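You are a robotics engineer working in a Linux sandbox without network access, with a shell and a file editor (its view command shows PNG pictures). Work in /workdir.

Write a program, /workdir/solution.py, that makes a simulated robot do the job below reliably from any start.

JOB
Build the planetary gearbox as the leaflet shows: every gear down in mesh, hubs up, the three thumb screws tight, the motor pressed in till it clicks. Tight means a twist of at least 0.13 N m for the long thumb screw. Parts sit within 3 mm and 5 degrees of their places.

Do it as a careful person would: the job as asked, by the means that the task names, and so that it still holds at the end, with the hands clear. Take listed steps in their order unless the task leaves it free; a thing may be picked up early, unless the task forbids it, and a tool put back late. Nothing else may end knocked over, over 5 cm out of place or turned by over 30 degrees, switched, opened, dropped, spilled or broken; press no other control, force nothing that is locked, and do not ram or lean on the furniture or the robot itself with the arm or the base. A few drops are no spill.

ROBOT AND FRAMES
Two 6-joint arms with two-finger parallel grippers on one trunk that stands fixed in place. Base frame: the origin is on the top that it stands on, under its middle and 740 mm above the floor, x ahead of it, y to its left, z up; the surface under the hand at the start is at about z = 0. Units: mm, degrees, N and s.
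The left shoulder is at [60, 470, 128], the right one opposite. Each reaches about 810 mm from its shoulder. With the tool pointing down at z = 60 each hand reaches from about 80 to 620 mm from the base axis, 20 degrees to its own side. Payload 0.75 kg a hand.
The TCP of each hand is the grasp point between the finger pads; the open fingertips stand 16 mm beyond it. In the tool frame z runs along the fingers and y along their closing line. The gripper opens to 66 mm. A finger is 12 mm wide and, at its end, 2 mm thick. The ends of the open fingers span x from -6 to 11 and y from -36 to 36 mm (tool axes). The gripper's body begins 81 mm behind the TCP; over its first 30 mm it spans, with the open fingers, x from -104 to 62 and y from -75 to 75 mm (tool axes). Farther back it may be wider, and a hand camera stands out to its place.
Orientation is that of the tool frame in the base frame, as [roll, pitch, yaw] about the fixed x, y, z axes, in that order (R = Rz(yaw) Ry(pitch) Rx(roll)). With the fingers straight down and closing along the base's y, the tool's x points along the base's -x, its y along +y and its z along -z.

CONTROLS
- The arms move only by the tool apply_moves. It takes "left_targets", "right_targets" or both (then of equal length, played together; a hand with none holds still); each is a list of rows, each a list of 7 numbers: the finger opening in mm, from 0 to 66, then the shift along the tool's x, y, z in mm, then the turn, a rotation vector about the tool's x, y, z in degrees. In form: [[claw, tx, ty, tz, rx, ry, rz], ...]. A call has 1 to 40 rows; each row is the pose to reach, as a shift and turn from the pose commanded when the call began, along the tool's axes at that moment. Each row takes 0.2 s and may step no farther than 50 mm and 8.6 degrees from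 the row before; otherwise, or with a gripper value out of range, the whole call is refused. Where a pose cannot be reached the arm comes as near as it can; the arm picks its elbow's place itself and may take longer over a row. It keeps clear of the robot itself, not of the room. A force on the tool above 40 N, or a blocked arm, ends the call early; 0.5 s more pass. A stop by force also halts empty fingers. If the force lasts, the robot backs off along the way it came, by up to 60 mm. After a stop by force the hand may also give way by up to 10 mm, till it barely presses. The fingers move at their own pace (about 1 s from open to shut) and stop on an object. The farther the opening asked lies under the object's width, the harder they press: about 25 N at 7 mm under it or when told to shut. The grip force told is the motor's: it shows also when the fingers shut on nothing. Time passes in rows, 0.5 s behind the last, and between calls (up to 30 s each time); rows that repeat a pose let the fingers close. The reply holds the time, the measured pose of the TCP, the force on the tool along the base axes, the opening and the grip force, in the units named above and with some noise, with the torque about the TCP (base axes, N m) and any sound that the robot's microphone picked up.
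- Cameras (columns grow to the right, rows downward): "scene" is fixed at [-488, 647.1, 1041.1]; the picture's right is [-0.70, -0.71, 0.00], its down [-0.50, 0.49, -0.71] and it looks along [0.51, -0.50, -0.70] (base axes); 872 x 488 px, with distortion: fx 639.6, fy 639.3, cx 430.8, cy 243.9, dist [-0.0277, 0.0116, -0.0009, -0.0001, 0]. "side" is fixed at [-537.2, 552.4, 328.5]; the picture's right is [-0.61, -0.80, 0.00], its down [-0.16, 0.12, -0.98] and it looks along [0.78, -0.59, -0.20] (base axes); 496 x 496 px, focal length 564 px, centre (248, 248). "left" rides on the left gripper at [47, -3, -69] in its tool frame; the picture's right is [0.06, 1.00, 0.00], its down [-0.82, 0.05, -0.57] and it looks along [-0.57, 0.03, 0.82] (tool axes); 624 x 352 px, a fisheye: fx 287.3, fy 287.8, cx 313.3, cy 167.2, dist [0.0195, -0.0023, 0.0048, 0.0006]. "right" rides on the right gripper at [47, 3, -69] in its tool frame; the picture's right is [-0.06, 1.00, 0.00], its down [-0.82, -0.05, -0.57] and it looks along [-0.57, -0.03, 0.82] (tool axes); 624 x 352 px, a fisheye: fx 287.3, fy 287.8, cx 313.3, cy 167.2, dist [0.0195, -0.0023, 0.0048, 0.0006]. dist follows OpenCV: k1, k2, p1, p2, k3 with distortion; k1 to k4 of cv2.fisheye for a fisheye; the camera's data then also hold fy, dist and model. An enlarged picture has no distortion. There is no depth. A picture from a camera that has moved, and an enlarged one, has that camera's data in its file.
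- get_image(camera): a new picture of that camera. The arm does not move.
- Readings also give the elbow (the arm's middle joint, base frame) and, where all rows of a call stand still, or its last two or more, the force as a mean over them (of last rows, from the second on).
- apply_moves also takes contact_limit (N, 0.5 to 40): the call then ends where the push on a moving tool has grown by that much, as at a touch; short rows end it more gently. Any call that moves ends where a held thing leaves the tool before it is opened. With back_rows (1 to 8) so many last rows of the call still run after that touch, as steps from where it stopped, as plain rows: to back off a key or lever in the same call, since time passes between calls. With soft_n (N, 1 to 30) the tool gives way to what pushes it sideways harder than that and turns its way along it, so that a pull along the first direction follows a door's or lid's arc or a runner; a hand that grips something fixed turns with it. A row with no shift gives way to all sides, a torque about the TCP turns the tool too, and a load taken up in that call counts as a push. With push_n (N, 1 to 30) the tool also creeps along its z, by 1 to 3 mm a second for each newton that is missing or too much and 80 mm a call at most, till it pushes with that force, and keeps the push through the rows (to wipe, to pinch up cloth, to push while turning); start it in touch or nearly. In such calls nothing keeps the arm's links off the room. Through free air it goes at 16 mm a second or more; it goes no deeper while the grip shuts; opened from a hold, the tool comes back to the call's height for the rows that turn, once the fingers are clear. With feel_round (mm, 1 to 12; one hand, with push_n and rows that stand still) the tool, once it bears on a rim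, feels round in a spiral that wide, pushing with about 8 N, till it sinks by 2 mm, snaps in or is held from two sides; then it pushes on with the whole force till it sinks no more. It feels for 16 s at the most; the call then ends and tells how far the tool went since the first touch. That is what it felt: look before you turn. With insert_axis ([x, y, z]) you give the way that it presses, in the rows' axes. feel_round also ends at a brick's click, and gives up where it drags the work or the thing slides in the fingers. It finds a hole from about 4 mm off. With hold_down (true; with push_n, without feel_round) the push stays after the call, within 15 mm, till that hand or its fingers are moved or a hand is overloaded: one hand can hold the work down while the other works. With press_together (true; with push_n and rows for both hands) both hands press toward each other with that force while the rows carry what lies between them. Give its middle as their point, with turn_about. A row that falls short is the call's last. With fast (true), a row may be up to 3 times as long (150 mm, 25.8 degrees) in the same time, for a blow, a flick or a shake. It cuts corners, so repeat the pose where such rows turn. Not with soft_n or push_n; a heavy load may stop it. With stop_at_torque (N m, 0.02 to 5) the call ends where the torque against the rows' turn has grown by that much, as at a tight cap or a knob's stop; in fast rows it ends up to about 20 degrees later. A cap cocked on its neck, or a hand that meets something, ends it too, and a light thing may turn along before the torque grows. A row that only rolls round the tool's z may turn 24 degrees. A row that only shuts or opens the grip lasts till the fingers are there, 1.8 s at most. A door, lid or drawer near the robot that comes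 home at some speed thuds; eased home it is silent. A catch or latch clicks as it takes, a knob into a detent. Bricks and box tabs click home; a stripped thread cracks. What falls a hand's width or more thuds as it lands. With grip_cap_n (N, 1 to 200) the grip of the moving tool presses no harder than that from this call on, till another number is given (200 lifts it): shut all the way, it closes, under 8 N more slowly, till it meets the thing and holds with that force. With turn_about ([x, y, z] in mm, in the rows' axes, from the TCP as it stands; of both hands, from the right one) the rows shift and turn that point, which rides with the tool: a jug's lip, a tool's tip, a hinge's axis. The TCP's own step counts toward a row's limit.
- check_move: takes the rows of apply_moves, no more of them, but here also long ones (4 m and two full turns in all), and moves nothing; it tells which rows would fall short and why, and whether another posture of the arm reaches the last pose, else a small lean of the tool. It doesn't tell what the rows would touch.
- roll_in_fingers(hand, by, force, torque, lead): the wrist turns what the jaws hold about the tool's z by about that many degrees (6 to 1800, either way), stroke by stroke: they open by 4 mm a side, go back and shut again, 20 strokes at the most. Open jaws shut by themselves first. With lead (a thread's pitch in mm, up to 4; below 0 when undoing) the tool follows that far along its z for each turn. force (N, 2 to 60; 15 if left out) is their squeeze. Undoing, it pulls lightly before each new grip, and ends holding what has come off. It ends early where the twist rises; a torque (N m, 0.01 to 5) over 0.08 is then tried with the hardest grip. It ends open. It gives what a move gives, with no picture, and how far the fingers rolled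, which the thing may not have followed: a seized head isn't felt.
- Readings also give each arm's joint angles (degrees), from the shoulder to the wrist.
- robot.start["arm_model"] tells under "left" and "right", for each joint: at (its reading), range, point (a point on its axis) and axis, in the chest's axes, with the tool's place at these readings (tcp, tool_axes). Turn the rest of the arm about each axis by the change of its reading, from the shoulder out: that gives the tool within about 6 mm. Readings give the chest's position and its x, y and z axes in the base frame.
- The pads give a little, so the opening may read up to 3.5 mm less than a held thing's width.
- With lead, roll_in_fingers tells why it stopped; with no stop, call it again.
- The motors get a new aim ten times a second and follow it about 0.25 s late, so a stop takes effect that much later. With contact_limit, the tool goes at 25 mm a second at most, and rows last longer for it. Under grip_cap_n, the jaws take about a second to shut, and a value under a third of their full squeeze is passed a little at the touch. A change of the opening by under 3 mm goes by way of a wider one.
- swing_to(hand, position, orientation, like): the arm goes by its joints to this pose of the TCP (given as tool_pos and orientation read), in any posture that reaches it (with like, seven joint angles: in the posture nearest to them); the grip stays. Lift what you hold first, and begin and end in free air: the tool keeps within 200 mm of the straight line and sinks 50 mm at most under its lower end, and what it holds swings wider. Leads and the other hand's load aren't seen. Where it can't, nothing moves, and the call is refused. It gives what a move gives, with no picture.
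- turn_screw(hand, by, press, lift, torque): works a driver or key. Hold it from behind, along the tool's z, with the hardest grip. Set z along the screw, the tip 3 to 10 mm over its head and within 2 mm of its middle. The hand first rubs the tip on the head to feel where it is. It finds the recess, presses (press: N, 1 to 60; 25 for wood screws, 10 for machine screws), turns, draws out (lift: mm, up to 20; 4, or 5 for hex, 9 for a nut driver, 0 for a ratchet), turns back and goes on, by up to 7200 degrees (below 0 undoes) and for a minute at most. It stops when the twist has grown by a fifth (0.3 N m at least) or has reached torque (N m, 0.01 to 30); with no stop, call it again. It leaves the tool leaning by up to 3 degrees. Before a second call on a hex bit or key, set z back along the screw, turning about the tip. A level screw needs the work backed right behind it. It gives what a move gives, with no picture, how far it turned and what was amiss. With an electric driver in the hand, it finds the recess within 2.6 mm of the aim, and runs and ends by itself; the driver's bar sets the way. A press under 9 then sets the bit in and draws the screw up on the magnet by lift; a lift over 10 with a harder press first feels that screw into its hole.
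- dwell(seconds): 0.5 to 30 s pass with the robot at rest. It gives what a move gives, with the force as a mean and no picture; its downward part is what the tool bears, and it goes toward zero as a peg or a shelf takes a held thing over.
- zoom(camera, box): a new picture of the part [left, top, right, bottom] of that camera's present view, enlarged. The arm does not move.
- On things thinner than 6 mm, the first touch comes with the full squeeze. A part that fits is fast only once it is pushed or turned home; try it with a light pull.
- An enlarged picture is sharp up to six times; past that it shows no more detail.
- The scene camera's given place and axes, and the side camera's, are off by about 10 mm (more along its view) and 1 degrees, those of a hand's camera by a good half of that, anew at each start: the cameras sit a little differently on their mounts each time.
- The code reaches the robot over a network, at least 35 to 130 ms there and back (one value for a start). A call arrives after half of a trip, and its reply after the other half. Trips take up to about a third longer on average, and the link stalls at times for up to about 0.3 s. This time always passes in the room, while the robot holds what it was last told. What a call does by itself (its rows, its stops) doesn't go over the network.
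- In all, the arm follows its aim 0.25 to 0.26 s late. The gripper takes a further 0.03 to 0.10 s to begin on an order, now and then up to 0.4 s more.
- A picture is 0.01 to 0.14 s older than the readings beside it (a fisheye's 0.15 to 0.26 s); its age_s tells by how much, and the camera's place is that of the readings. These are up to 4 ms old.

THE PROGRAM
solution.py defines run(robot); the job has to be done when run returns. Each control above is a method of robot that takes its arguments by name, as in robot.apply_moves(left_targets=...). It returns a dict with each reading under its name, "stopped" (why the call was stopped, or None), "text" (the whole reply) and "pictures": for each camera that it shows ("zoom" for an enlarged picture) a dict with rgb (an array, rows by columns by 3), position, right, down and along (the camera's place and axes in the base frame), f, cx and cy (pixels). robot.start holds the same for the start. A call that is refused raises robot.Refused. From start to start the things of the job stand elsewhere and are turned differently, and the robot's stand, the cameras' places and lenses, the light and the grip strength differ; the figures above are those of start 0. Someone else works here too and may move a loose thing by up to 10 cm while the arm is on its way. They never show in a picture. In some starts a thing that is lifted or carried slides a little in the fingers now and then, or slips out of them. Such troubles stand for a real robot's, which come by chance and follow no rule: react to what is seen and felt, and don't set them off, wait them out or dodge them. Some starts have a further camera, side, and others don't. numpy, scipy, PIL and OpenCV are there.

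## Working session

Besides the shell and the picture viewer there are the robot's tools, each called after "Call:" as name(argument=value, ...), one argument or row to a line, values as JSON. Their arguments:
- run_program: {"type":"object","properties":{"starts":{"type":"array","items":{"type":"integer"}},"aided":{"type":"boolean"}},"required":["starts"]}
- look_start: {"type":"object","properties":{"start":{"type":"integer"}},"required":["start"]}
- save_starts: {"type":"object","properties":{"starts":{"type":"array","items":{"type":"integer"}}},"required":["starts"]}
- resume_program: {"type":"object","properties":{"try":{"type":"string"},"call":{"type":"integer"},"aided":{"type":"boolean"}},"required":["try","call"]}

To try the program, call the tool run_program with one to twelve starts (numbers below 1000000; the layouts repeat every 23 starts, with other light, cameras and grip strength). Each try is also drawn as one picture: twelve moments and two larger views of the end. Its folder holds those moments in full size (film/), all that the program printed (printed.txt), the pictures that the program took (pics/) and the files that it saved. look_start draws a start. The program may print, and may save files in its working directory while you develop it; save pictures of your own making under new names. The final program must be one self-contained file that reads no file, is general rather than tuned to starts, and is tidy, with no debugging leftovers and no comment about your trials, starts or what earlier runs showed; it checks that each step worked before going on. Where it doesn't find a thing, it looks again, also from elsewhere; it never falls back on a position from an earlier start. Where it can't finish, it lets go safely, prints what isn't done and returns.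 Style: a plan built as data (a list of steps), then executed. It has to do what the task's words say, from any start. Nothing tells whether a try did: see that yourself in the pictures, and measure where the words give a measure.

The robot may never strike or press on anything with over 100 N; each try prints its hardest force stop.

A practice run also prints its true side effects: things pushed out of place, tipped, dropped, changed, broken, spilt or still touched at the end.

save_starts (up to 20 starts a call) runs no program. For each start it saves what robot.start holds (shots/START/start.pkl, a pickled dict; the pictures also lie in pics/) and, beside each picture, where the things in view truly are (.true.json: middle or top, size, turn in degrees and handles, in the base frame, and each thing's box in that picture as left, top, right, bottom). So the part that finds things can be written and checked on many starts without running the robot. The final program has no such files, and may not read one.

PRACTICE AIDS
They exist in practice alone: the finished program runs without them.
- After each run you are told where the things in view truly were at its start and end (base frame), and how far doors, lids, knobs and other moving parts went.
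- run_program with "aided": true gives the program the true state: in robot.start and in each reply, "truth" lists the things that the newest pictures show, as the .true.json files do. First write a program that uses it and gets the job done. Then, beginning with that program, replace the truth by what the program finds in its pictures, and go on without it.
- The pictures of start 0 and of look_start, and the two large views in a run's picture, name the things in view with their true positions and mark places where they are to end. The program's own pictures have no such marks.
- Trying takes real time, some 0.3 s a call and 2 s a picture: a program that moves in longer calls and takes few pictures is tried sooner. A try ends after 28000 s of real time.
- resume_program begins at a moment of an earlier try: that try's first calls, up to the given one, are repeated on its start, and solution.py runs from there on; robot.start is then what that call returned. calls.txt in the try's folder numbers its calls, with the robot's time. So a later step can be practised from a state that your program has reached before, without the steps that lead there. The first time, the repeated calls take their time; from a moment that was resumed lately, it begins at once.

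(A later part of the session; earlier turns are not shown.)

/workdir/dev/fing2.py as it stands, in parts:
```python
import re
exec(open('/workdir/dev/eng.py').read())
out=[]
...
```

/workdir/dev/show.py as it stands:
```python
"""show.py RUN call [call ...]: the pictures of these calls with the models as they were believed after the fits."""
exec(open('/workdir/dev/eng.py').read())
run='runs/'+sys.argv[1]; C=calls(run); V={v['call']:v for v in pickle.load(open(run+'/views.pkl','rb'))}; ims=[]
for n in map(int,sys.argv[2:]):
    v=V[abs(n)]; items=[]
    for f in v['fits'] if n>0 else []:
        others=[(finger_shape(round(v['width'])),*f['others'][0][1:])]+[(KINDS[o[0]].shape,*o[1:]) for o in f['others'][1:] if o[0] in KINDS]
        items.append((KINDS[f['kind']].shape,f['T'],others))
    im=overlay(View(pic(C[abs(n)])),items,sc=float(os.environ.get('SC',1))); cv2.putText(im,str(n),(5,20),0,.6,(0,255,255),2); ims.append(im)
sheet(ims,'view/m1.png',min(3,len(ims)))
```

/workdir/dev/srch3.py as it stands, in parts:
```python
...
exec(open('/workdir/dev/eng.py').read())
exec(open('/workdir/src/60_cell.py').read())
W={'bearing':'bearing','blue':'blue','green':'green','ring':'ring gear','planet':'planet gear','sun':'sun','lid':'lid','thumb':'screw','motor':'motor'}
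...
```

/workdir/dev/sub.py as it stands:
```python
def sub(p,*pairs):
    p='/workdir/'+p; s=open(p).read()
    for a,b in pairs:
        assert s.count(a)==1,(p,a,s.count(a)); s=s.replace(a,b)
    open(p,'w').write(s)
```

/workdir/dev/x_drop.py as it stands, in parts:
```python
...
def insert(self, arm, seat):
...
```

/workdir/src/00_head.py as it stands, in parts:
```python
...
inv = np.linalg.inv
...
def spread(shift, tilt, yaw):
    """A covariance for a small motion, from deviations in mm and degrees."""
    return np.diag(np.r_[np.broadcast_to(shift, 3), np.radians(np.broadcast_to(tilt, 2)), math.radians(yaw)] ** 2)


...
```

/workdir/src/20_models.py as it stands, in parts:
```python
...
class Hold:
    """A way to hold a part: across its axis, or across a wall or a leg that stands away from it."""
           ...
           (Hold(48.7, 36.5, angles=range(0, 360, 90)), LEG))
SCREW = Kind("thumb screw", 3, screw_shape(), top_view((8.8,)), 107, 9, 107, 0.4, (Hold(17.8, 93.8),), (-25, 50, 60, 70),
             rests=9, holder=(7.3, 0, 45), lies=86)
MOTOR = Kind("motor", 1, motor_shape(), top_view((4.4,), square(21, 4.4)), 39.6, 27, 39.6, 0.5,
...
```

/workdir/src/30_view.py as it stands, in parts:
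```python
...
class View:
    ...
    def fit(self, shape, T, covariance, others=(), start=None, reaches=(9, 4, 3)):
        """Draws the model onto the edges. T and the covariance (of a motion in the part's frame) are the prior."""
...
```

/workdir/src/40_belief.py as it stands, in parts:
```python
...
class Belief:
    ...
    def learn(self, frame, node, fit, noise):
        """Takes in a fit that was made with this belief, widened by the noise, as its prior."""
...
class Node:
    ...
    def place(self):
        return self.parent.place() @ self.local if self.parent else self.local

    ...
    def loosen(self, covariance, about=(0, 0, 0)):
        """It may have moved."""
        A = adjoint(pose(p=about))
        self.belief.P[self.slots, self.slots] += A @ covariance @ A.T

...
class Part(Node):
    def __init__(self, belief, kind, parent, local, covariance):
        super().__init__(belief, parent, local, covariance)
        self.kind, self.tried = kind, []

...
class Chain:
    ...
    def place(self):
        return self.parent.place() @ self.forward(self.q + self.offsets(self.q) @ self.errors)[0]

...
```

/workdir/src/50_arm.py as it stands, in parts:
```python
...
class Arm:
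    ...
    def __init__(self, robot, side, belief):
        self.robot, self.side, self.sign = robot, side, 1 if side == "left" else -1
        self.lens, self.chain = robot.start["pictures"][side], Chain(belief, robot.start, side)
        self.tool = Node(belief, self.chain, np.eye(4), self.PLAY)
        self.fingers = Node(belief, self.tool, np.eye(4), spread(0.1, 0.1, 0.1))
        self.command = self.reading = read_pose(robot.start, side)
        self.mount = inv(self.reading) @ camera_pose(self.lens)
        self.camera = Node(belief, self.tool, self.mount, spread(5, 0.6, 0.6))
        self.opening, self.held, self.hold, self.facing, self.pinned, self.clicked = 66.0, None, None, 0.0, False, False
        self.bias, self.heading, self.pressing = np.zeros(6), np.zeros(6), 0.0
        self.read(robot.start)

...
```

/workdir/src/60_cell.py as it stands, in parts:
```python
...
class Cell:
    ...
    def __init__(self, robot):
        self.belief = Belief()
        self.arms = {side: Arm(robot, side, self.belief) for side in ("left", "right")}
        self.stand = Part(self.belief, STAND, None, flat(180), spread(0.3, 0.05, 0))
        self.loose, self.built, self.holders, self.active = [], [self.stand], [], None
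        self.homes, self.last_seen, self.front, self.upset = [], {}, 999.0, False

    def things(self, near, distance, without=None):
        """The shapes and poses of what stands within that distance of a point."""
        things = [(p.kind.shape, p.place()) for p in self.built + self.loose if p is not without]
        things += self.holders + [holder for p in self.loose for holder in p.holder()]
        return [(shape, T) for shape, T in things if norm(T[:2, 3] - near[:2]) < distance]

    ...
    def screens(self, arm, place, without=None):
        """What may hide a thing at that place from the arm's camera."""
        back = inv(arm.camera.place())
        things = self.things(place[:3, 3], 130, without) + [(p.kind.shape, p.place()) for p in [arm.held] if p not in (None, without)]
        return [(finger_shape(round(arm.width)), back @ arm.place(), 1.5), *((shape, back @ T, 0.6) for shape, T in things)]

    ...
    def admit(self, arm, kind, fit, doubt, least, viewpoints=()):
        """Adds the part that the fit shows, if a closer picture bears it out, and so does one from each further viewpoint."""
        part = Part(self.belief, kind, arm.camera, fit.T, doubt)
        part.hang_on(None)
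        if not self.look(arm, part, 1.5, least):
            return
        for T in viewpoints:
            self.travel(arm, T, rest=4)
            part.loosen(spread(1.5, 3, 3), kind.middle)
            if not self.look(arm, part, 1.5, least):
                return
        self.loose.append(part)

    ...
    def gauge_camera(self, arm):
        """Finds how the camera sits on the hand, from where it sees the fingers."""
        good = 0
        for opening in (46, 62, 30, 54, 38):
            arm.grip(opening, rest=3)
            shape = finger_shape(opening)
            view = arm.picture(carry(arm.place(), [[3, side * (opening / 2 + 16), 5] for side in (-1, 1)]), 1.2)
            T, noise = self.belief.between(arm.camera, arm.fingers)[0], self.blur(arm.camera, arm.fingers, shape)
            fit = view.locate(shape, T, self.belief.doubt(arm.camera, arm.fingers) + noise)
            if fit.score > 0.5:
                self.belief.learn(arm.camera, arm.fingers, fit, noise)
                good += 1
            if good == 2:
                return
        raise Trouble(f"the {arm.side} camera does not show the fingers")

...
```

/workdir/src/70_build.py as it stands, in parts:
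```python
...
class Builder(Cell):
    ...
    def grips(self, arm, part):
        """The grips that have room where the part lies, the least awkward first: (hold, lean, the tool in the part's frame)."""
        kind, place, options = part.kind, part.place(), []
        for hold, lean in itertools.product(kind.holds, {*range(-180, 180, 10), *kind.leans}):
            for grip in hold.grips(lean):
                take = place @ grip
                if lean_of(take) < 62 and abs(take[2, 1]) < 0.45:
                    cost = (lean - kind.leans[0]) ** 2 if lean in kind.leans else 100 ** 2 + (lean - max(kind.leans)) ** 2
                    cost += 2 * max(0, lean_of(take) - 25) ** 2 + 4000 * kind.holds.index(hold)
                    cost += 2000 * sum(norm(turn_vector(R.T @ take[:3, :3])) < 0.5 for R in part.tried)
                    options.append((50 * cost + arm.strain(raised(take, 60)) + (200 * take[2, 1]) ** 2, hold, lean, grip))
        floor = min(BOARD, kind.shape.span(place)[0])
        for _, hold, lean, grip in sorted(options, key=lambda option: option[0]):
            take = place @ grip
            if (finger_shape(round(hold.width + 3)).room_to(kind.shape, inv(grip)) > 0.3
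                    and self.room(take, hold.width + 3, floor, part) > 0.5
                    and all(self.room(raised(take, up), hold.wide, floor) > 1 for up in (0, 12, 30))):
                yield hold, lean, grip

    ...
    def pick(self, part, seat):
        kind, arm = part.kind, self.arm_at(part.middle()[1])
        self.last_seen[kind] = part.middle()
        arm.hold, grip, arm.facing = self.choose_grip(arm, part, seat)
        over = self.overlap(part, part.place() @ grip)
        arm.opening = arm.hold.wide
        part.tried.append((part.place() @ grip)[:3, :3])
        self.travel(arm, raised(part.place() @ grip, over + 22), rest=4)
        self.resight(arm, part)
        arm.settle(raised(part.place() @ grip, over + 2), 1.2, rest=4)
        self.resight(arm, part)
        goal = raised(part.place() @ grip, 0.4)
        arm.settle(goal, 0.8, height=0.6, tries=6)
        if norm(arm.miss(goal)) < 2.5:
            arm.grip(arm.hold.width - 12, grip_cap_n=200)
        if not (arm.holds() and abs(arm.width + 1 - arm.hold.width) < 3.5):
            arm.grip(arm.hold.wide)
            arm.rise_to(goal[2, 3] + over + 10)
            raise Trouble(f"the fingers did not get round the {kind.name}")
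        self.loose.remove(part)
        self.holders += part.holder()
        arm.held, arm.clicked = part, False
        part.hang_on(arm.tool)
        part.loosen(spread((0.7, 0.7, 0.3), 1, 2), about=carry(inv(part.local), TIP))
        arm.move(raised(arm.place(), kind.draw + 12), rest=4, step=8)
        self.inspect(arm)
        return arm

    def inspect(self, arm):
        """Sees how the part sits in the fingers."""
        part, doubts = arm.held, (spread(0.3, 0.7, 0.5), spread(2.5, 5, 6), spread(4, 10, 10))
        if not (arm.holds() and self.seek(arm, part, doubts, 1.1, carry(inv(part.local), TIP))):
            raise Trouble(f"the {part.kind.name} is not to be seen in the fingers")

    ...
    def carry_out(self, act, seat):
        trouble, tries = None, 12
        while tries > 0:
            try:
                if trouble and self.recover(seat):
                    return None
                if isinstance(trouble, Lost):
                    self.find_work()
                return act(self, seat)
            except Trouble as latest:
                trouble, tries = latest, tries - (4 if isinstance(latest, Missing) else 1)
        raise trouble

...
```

```bash
cd /workdir; python3 - <<'E'
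import sys; sys.path.insert(0,'/workdir/dev')
from sub import sub
sub('src/50_arm.py',("self.mount, spread(5, 0.6, 0.6))","self.mount, spread((5, 5, 9), 0.6, 0.6))"))
sub('src/60_cell.py',("""            if fit.score > 0.5:
                self.belief.learn(arm.camera, arm.fingers, fit, noise)
                good += 1
""","""            if fit.score > 0.68:
                self.belief.learn(arm.camera, arm.fingers, fit, noise)
                good += 1
            else:
                arm.camera.loosen(spread(4, 0.2, 0.2))
"""))
E
for s in 113 116 119; do echo "#### $s"; awk '/TUMBLE thumb/,0' runs/029_start$s/log.txt | grep "=====\|TROUBLE\|DROP\|TRUTH\|identify\|search\|admit thumb\|set down\|choose_grip\|RESULT" | cut -c1-175 | uniq | head -24; done
```

```text
#### 113
[591 1039s] ===== TUMBLE thumb screw real 1900
[591 1039s] DROP thumb screw [  26.14 -231.46   69.72] yaw -1.6 tilt [ 4.22 19.31]
[598 1051s]     identify thumb screw at 133 -259 4
[601 1055s]       search: 0.58 n147 paint 1.0 2.6s
[605 1062s]   admit thumb screw missing 1 [ 198.   -287.41   30.76] yaw 0.5 tilt [ 0.17 -0.07] tilt 0 span [ 31.4 137.8]
[605 1062s]     identify thumb screw at 148 -268 4
[608 1068s]       search: 0.58 n133 paint 1.0 2.7s
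[612 1075s]   admit thumb screw missing 0 [  46.96 -234.52   12.06] yaw -12.0 tilt [ 5.09 87.11] tilt 87 span [ 7.6 26.2]
[613 1075s]   choose_grip w 17.8 lean in part 70 take [ 139.75 -259.73   13.37] facing 165 lean 18 put facing None cpu 153.0
[616 1082s]   TROUBLE in resight : the thumb screw is no longer where it was
[619 1093s]     identify thumb screw at 133 -260 4
[622 1097s]       search: 0.59 n150 paint 1.0 2.8s
[626 1104s]   admit thumb screw missing 1 [ 198.07 -287.44   30.79] yaw 0.5 tilt [ 0.17 -0.07] tilt 0 span [ 31.4 137.8]
[626 1104s]     identify thumb screw at 147 -268 4
[629 1110s]       search: 0.57 n132 paint 1.0 2.9s
[633 1118s]   admit thumb screw missing 0 [  47.11 -234.73   12.1 ] yaw -11.2 tilt [ 6.27 86.71] tilt 87 span [ 8.2 26.8]
[635 1118s]   choose_grip w 17.8 lean in part 70 take [ 139.88 -259.97   13.96] facing 165 lean 17 put facing None cpu 162.5
[641 1130s]   TROUBLE in resight : the thumb screw is no longer where it was
[644 1141s]     identify thumb screw at 133 -260 4
[647 1144s]       search: 0.58 n150 paint 1.0 2.9s
[651 1152s]   admit thumb screw missing 1 [ 198.19 -287.39   30.87] yaw 0.5 tilt [ 0.17 -0.07] tilt 0 span [ 31.5 137.9]
[651 1152s]     identify thumb screw at 147 -268 4
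[654 1158s]       search: 0.57 n134 paint 1.0 2.8s
[658 1165s]   admit thumb screw missing 1 [ 198.11 -287.37   30.86] yaw 0.5 tilt [ 0.17 -0.06] tilt 0 span [ 31.5 137.9]
#### 116
[556 1016s] ===== TUMBLE thumb screw real 1824
[556 1016s] DROP thumb screw [ 154.05 -146.89   69.22] yaw -12.0 tilt [ -4.76 -15.2 ]
[563 1030s]     identify thumb screw at 72 -87 4
[566 1033s]       search: 0.49 n133 paint 1.0 4.1s
[570 1043s]   admit thumb screw missing 0 [ 156.26 -121.57   14.21] yaw 155.7 tilt [ 1.11 93.58] tilt 94 span [-1.5 17.3]
[580 1043s]   TROUBLE in choose_grip : the thumb screw is out of reach
[590 1043s]   TROUBLE in choose_grip : the thumb screw is out of reach
[600 1043s]   TROUBLE in choose_grip : the thumb screw is out of reach
[610 1043s]   TROUBLE in choose_grip : the thumb screw is out of reach
[620 1043s]   TROUBLE in choose_grip : the thumb screw is out of reach
[630 1043s]   TROUBLE in choose_grip : the thumb screw is out of reach
[640 1043s]   TROUBLE in choose_grip : the thumb screw is out of reach
[650 1043s]   TROUBLE in choose_grip : the thumb screw is out of reach
[660 1043s]   TROUBLE in choose_grip : the thumb screw is out of reach
[670 1043s]   TROUBLE in choose_grip : the thumb screw is out of reach
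[680 1043s]   TROUBLE in choose_grip : the thumb screw is out of reach
    arm.hold, grip, arm.facing = self.choose_grip(arm, part, seat)
  File "solution.py", line 1674, in choose_grip
#### 119
[555 997s] ===== TUMBLE thumb screw real 1763
[555 997s] DROP thumb screw [ 188.75 -265.8    69.61] yaw 1.1 tilt [2.06 3.08]
[562 1010s]       TRUTH long thumb screw [198.0, -302.0, 15.0] tilt 86 z [-1.0, 31.0]
[562 1010s]     identify thumb screw at 228 -325 4
[565 1014s]       search: 0.53 n153 paint 1.0 2.7s
[569 1022s]   admit thumb screw missing 1 [  82.96 -362.58    9.29] yaw -0.5 tilt [-1.2   0.41] tilt 1 span [  9.8 116.5]
[569 1022s]     identify thumb screw at 189 -281 4
[572 1028s]       search: 0.42 n157 paint 0.7 2.4s
[572 1028s]     identify thumb screw at 235 -336 4
[575 1033s]       search: 0.53 n152 paint 0.9 2.4s
[579 1040s]   admit thumb screw missing 0 [ 157.01 -265.54   11.31] yaw -41.8 tilt [-1.76 86.26] tilt 86 span [ 8.4 27.3]
[579 1040s]   TROUBLE in choose_grip : the thumb screw is out of reach
    arm.hold, grip, arm.facing = self.choose_grip(arm, part, seat)
  File "solution.py", line 1674, in choose_grip
```

```bash
cd /workdir; awk '/TUMBLE thumb/,0' runs/029_start113/log.txt | grep "fit thumb\|travel\|TROUBLE" | cut -c1-150 | head -18; python3 dev/show.py 029_start113 602 605 609 612 615 616
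```

```text
[597 1051s]   travel right to [  70.   -236.93  195.  ] yaw 0 miss [-1.27  0.21 -1.93]
[600 1055s]   travel right to [ 132.6  -259.39  128.01] yaw 0 miss [-1.18 -3.24  0.36]
[602 1055s]       fit thumb screw: 0.45 n316 paint 1.0 d [ 0.07  0.15 -0.06] [0.07 0.6  0.83] chi 0.3 f483 0.2s
[604 1062s]   travel right to [ 132.6  -259.39  128.01] yaw 70 miss [-1.05  0.13 -2.5 ]
[605 1062s]       fit thumb screw: 0.29 n341 paint 0.8 d [2.39 1.93 0.81] [ 1.92 -0.64 -1.45] chi 1.3 f667 0.2s
[607 1068s]   travel right to [ 147.6  -268.39  128.01] yaw 0 miss [-0.01 -0.9  -0.98]
[609 1068s]       fit thumb screw: 0.47 n290 paint 1.0 d [11.59  0.37  0.97] [ 0.1  -0.49 -0.26] chi 2.9 f391 0.2s
[611 1075s]   travel right to [ 147.6  -268.39  128.01] yaw 70 miss [-0.45 -1.78 -2.45]
[612 1075s]       fit thumb screw: 0.61 n316 paint 1.0 d [-1.7   1.26 -0.39] [-0.77  7.33  0.57] chi 3.5 f666 0.2s
[614 1082s]   travel right to [ 139.75 -259.73   48.17] yaw 165 miss [-1.06 -1.83 -2.39]
[615 1082s]       fit thumb screw: 0.33 n336 paint 1.0 d [-0.31  0.15 -0.98] [ 0.28 -0.88 -2.49] chi 2.5 f830 0.2s
[616 1082s]       fit thumb screw: 0.32 n337 paint 1.0 d [ 0.02  0.12 -1.6 ] [ 0.13 -0.75 23.03] chi 2.0 f809 0.3s
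[616 1082s]   TROUBLE in resight : the thumb screw is no longer where it was
[618 1093s]   travel right to [  70.   -248.63  195.  ] yaw 0 miss [ 0.38 -1.18 -0.09]
[621 1097s]   travel right to [ 132.9  -259.84  128.01] yaw 0 miss [ 0.39 -1.49 -1.41]
[623 1097s]       fit thumb screw: 0.45 n314 paint 1.0 d [ 0.31  0.12 -0.15] [0.14 0.   0.68] chi 0.2 f470 0.3s
[625 1104s]   travel right to [ 132.9  -259.84  128.01] yaw 70 miss [-1.68 -0.6  -2.51]
[626 1104s]       fit thumb screw: 0.30 n341 paint 0.8 d [1.17 1.59 0.83] [ 1.97 -0.09 -1.36] chi 1.0 f670 0.2s
```

View /workdir/view/m1.png

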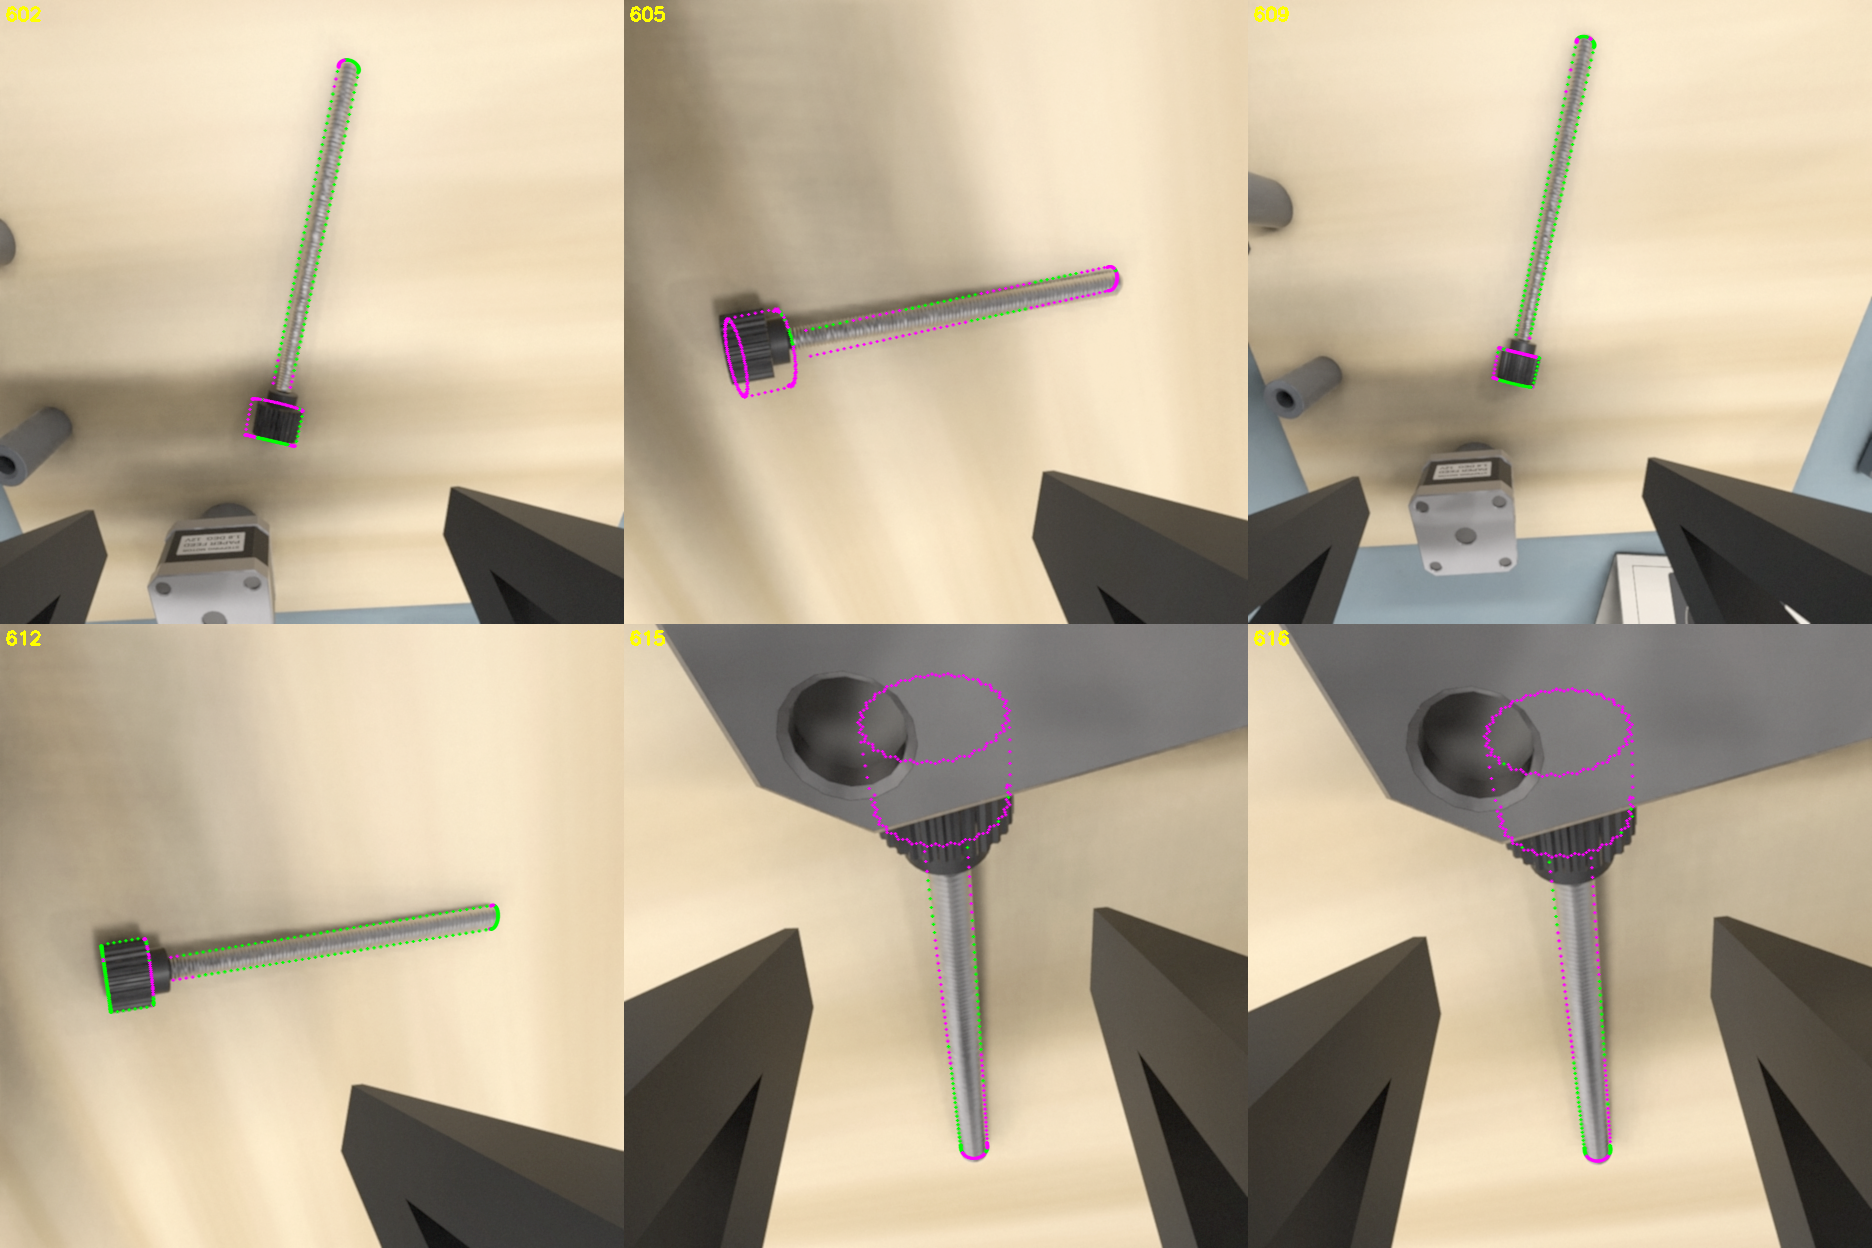

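```bash
cd /workdir; export OMP_NUM_THREADS=1 OPENBLAS_NUM_THREADS=1; python3 - <<'E'
import sys; sys.path.insert(0,'/workdir/dev')
from sub import sub
sub('src/60_cell.py',("self.things(place[:3, 3], 130, without) + [(p.kind.shape, p.place()) for p in [arm.held] if p not in (None, without)]",
"self.things((place + inv(back))[:3, 3] / 2, 150, without)\n        things += [(p.kind.shape, p.place()) for p in [arm.held] if p not in (None, without)]"),
("part.loosen(spread(1.5, 3, 3), kind.middle)","part.loosen(spread(3, 6, 6), kind.middle)"),
("self.homes, self.last_seen, self.front, self.upset = [], {}, 999.0, False","self.homes, self.last_seen, self.failed, self.front, self.upset = [], {}, [], 999.0, False"))
sub('src/40_belief.py',("self.kind, self.tried = kind, []","self.kind = kind"))
sub('src/70_build.py',("for R in part.tried)","for R in self.failed)"),
("        part.tried.append((part.place() @ grip)[:3, :3])\n","        self.failed.append((part.place() @ grip)[:3, :3])\n"),
("""        self.inspect(arm)
        return arm
""","""        self.inspect(arm)
        self.failed.pop()
        return arm
"""),
("        trouble, tries = None, 12\n","        trouble, tries, self.failed = None, 12, []\n"))
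sub('src/20_models.py',("""107, 9, 107, 0.4, (Hold(17.8, 93.8),), (-25, 50, 60, 70),
             rests=9,""","""107, 9, 107, 0.4,
             (Hold(17.8, 93.8), Hold(6, 62)), (-25, 50, 60, 70), rests=9,"""))
E
grep -n "tried" src/*.py dev/tail.py dev/x_*.py; grep -h "RESULT\|TROUBLE" runs/029_start{112,114,115,117,121}/log.txt | cut -c1-140; grep -h "=====" runs/029_start116/log.txt | tail -3;  ls runs/029_start116/state_1[56]* runs/029_start119/state_1[56]* runs/029_start113/state_1[56]*
```

```text
[149 278s]   TROUBLE in resight : the ring gear is no longer where it was
[577 1063s]   TROUBLE in arrive : the right hand has met something
[797 1556s] RESULT good motor lean 40
[174 330s] RESULT good blue carrier lean 20
[250 442s]   TROUBLE in inspect : the planet gear is not to be seen in the fingers
[621 1097s] RESULT good thumb screw lean 50
[797 1487s] RESULT good motor lean 40
[170 311s] RESULT good blue carrier lean 0
[189 339s]   TROUBLE in resight : the ring gear is no longer where it was
[300 517s]   TROUBLE in resight : the green carrier is no longer where it was
[346 622s] RESULT good green carrier lean 11
[769 1425s] RESULT good motor lean 40
[139 264s] RESULT good blue carrier lean 20
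[315 547s]   TROUBLE in inspect : the planet gear is not to be seen in the fingers
[408 710s]   TROUBLE in resight : the sun gear is no longer where it was
[138 247s] RESULT good blue carrier lean 20
[186 328s] RESULT good ring gear lean 0
[813 1472s] RESULT good motor lean 40
[513 932s] ===== 15 thumb screw 2 through the lid real 1672
[544 990s] ===== 16 thumb screw 3 through the lid real 1793
[556 1016s] ===== TUMBLE thumb screw real 1824
runs/029_start113/state_15_542.pkl
runs/029_start113/state_16_573.pkl
runs/029_start116/state_15_513.pkl
runs/029_start116/state_16_544.pkl
runs/029_start119/state_15_543.pkl
```

```bash
cd /workdir && wc -l src/*.py && cat src/00_head.py src/80_plan.py
```

```text
   99 src/00_head.py
  123 src/10_shape.py
  312 src/20_models.py
  293 src/30_view.py
  155 src/40_belief.py
  268 src/50_arm.py
  337 src/60_cell.py
  354 src/70_build.py
   37 src/80_plan.py
 1978 total
"""Builds the planetary gearbox of the leaflet with two arms and their hand cameras.

Every part is known as a wire model. Fitting these models to enlarged hand-camera pictures tells
where the parts lie, how a part sits in the fingers and how the arm's readings differ from the truth.
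"""
import contextlib
import functools
import itertools
import math
from dataclasses import dataclass

import cv2
import numpy as np
from scipy.linalg import block_diag
from scipy.spatial import ConvexHull
from scipy.spatial.transform import Rotation

inv = np.linalg.inv
norm = np.linalg.norm


# ---------------------------------------------------------------- rigid motions (mm, radians)

def turn(vector):
    return cv2.Rodrigues(np.asarray(vector, float))[0]


def turn_vector(R):
    return Rotation.from_matrix(R).as_rotvec()


def pose(R=None, p=(0, 0, 0)):
    T = np.eye(4)
    if R is not None:
        T[:3, :3] = R
    T[:3, 3] = p
    return T


def flat(x=0.0, y=0.0, z=0.0, yaw=0.0):
    """An upright pose; the yaw is in degrees."""
    return pose(turn([0, 0, math.radians(yaw)]), (x, y, z))


def yaw_of(T):
    return math.degrees(math.atan2(T[1, 0] - T[0, 1], T[0, 0] + T[1, 1]))


def upright(T):
    return flat(*T[:3, 3], yaw_of(T))


def tilt_of(T):
    return math.degrees(math.acos(min(1.0, max(-1.0, T[2, 2]))))


def wrap(angle, period=360.0):
    return (angle + period / 2) % period - period / 2


def twist(v):
    """The small motion with the shift v[:3] and the rotation vector v[3:]."""
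    return pose(turn(v[3:]), v[:3])


def untwist(T):
    return np.r_[T[:3, 3], turn_vector(T[:3, :3])]


def carry(T, points):
    return np.asarray(points, float) @ T[:3, :3].T + T[:3, 3]


def polar(radius, degrees):
    return radius * math.cos(math.radians(degrees)), radius * math.sin(math.radians(degrees))


def orientations(period):
    """Turns that come near to any way in which a thing of that period can lie."""
    step = 15 if period > 20 else 7.5
    for tilt in np.arange(0, 181, step):
        for azimuth in np.linspace(0, 360, max(1, round(360 * math.sin(math.radians(tilt)) / step)), endpoint=False):
            for spin in np.arange(0, period if period > 20 else 1, step):
                yield pose(Rotation.from_euler("ZYZ", (azimuth, tilt, spin), degrees=True).as_matrix())


def spread(shift, tilt, yaw):
    """A covariance for a small motion, from deviations in mm and degrees."""
    return np.diag(np.r_[np.broadcast_to(shift, 3), np.radians(np.broadcast_to(tilt, 2)), math.radians(yaw)] ** 2)


def adjoint(T):
    """Maps a small motion given in a frame into the frame in which that frame has the pose T."""
    R, (x, y, z) = T[:3, :3], T[:3, 3]
    A = np.zeros((6, 6))
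    A[:3, :3] = A[3:, 3:] = R
    A[:3, 3:] = np.array([[0, -z, y], [z, 0, -x], [-y, x, 0]]) @ R
    return A


# ---------------------------------------------------------------- the plan

SCREW_SEATS = [Seat(SCREW, LID, (*leg, -51), (85.6, 54, 29), slack=3) for leg in LEGS]
MOTOR_SEAT = Seat(MOTOR, LID, (0, 0, 34.6), (14, 10.4), slack=9)

PLAN = [
    ("finding the stand and the parts", Builder.survey, None),
    ("the bearing into the stand", Builder.fit_part, Seat(BEARING, STAND, (0, 0, 36.7), (3.4,), slack=2.2)),
    ("the blue carrier into the bearing", Builder.fit_part, Seat(BLUE, STAND, (0, 0, 18.6), (26.3,), 60)),
    ("the lower ring gear onto the stand", Builder.fit_part, Seat(RING, STAND, (0, 0, 32.2), (3.2,))),
    *[(f"planet gear {n} onto the blue carrier", Builder.fit_part, Seat(PLANET, BLUE, (*pin, 32.8), (15.2,), 15, -3))
      for n, pin in enumerate(PINS, 1)],
    ("the green carrier between the planets", Builder.fit_part, Seat(GREEN, BLUE, (0, 0, 32.8), (8.8,), 0, 3)),
    ("the upper ring gear onto the lower", Builder.fit_part, Seat(RING, STAND, (0, 0, 57.1), (3.2,))),
    *[(f"planet gear {n} onto the green carrier", Builder.fit_part, Seat(PLANET, GREEN, (*pin, 24.8), (15.2,), 15, -3))
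      for n, pin in enumerate(PINS, 4)],
    ("the sun gear between the planets", Builder.fit_part, Seat(SUN, GREEN, (0, 0, 24.8), (8.8,), 0, 3)),
    ("the lid onto the ring gears", Builder.fit_part, Seat(LID, STAND, (0, 0, 81.9), (4,))),
    *[(f"thumb screw {n} through the lid", Builder.fit_part, seat) for n, seat in enumerate(SCREW_SEATS, 1)],
    *[(f"thumb screw {n} tight", Builder.tighten, seat) for n, seat in enumerate(SCREW_SEATS, 1)],
    ("the motor into the lid", Builder.fit_part, MOTOR_SEAT),
    ("the motor pressed home", Builder.press_home, MOTOR_SEAT),
]


def run(robot):
    builder, steps = Builder(robot), list(PLAN)
    try:
        while steps:
            builder.carry_out(*steps[0][1:])
            del steps[0]
        print("The gearbox is built.")
    except (Trouble, ArithmeticError, ValueError, cv2.error) as trouble:
        print(f"Stopped: {trouble}.")
        print("Not done:", "; ".join(title for title, _, _ in steps))
    builder.withdraw()
```

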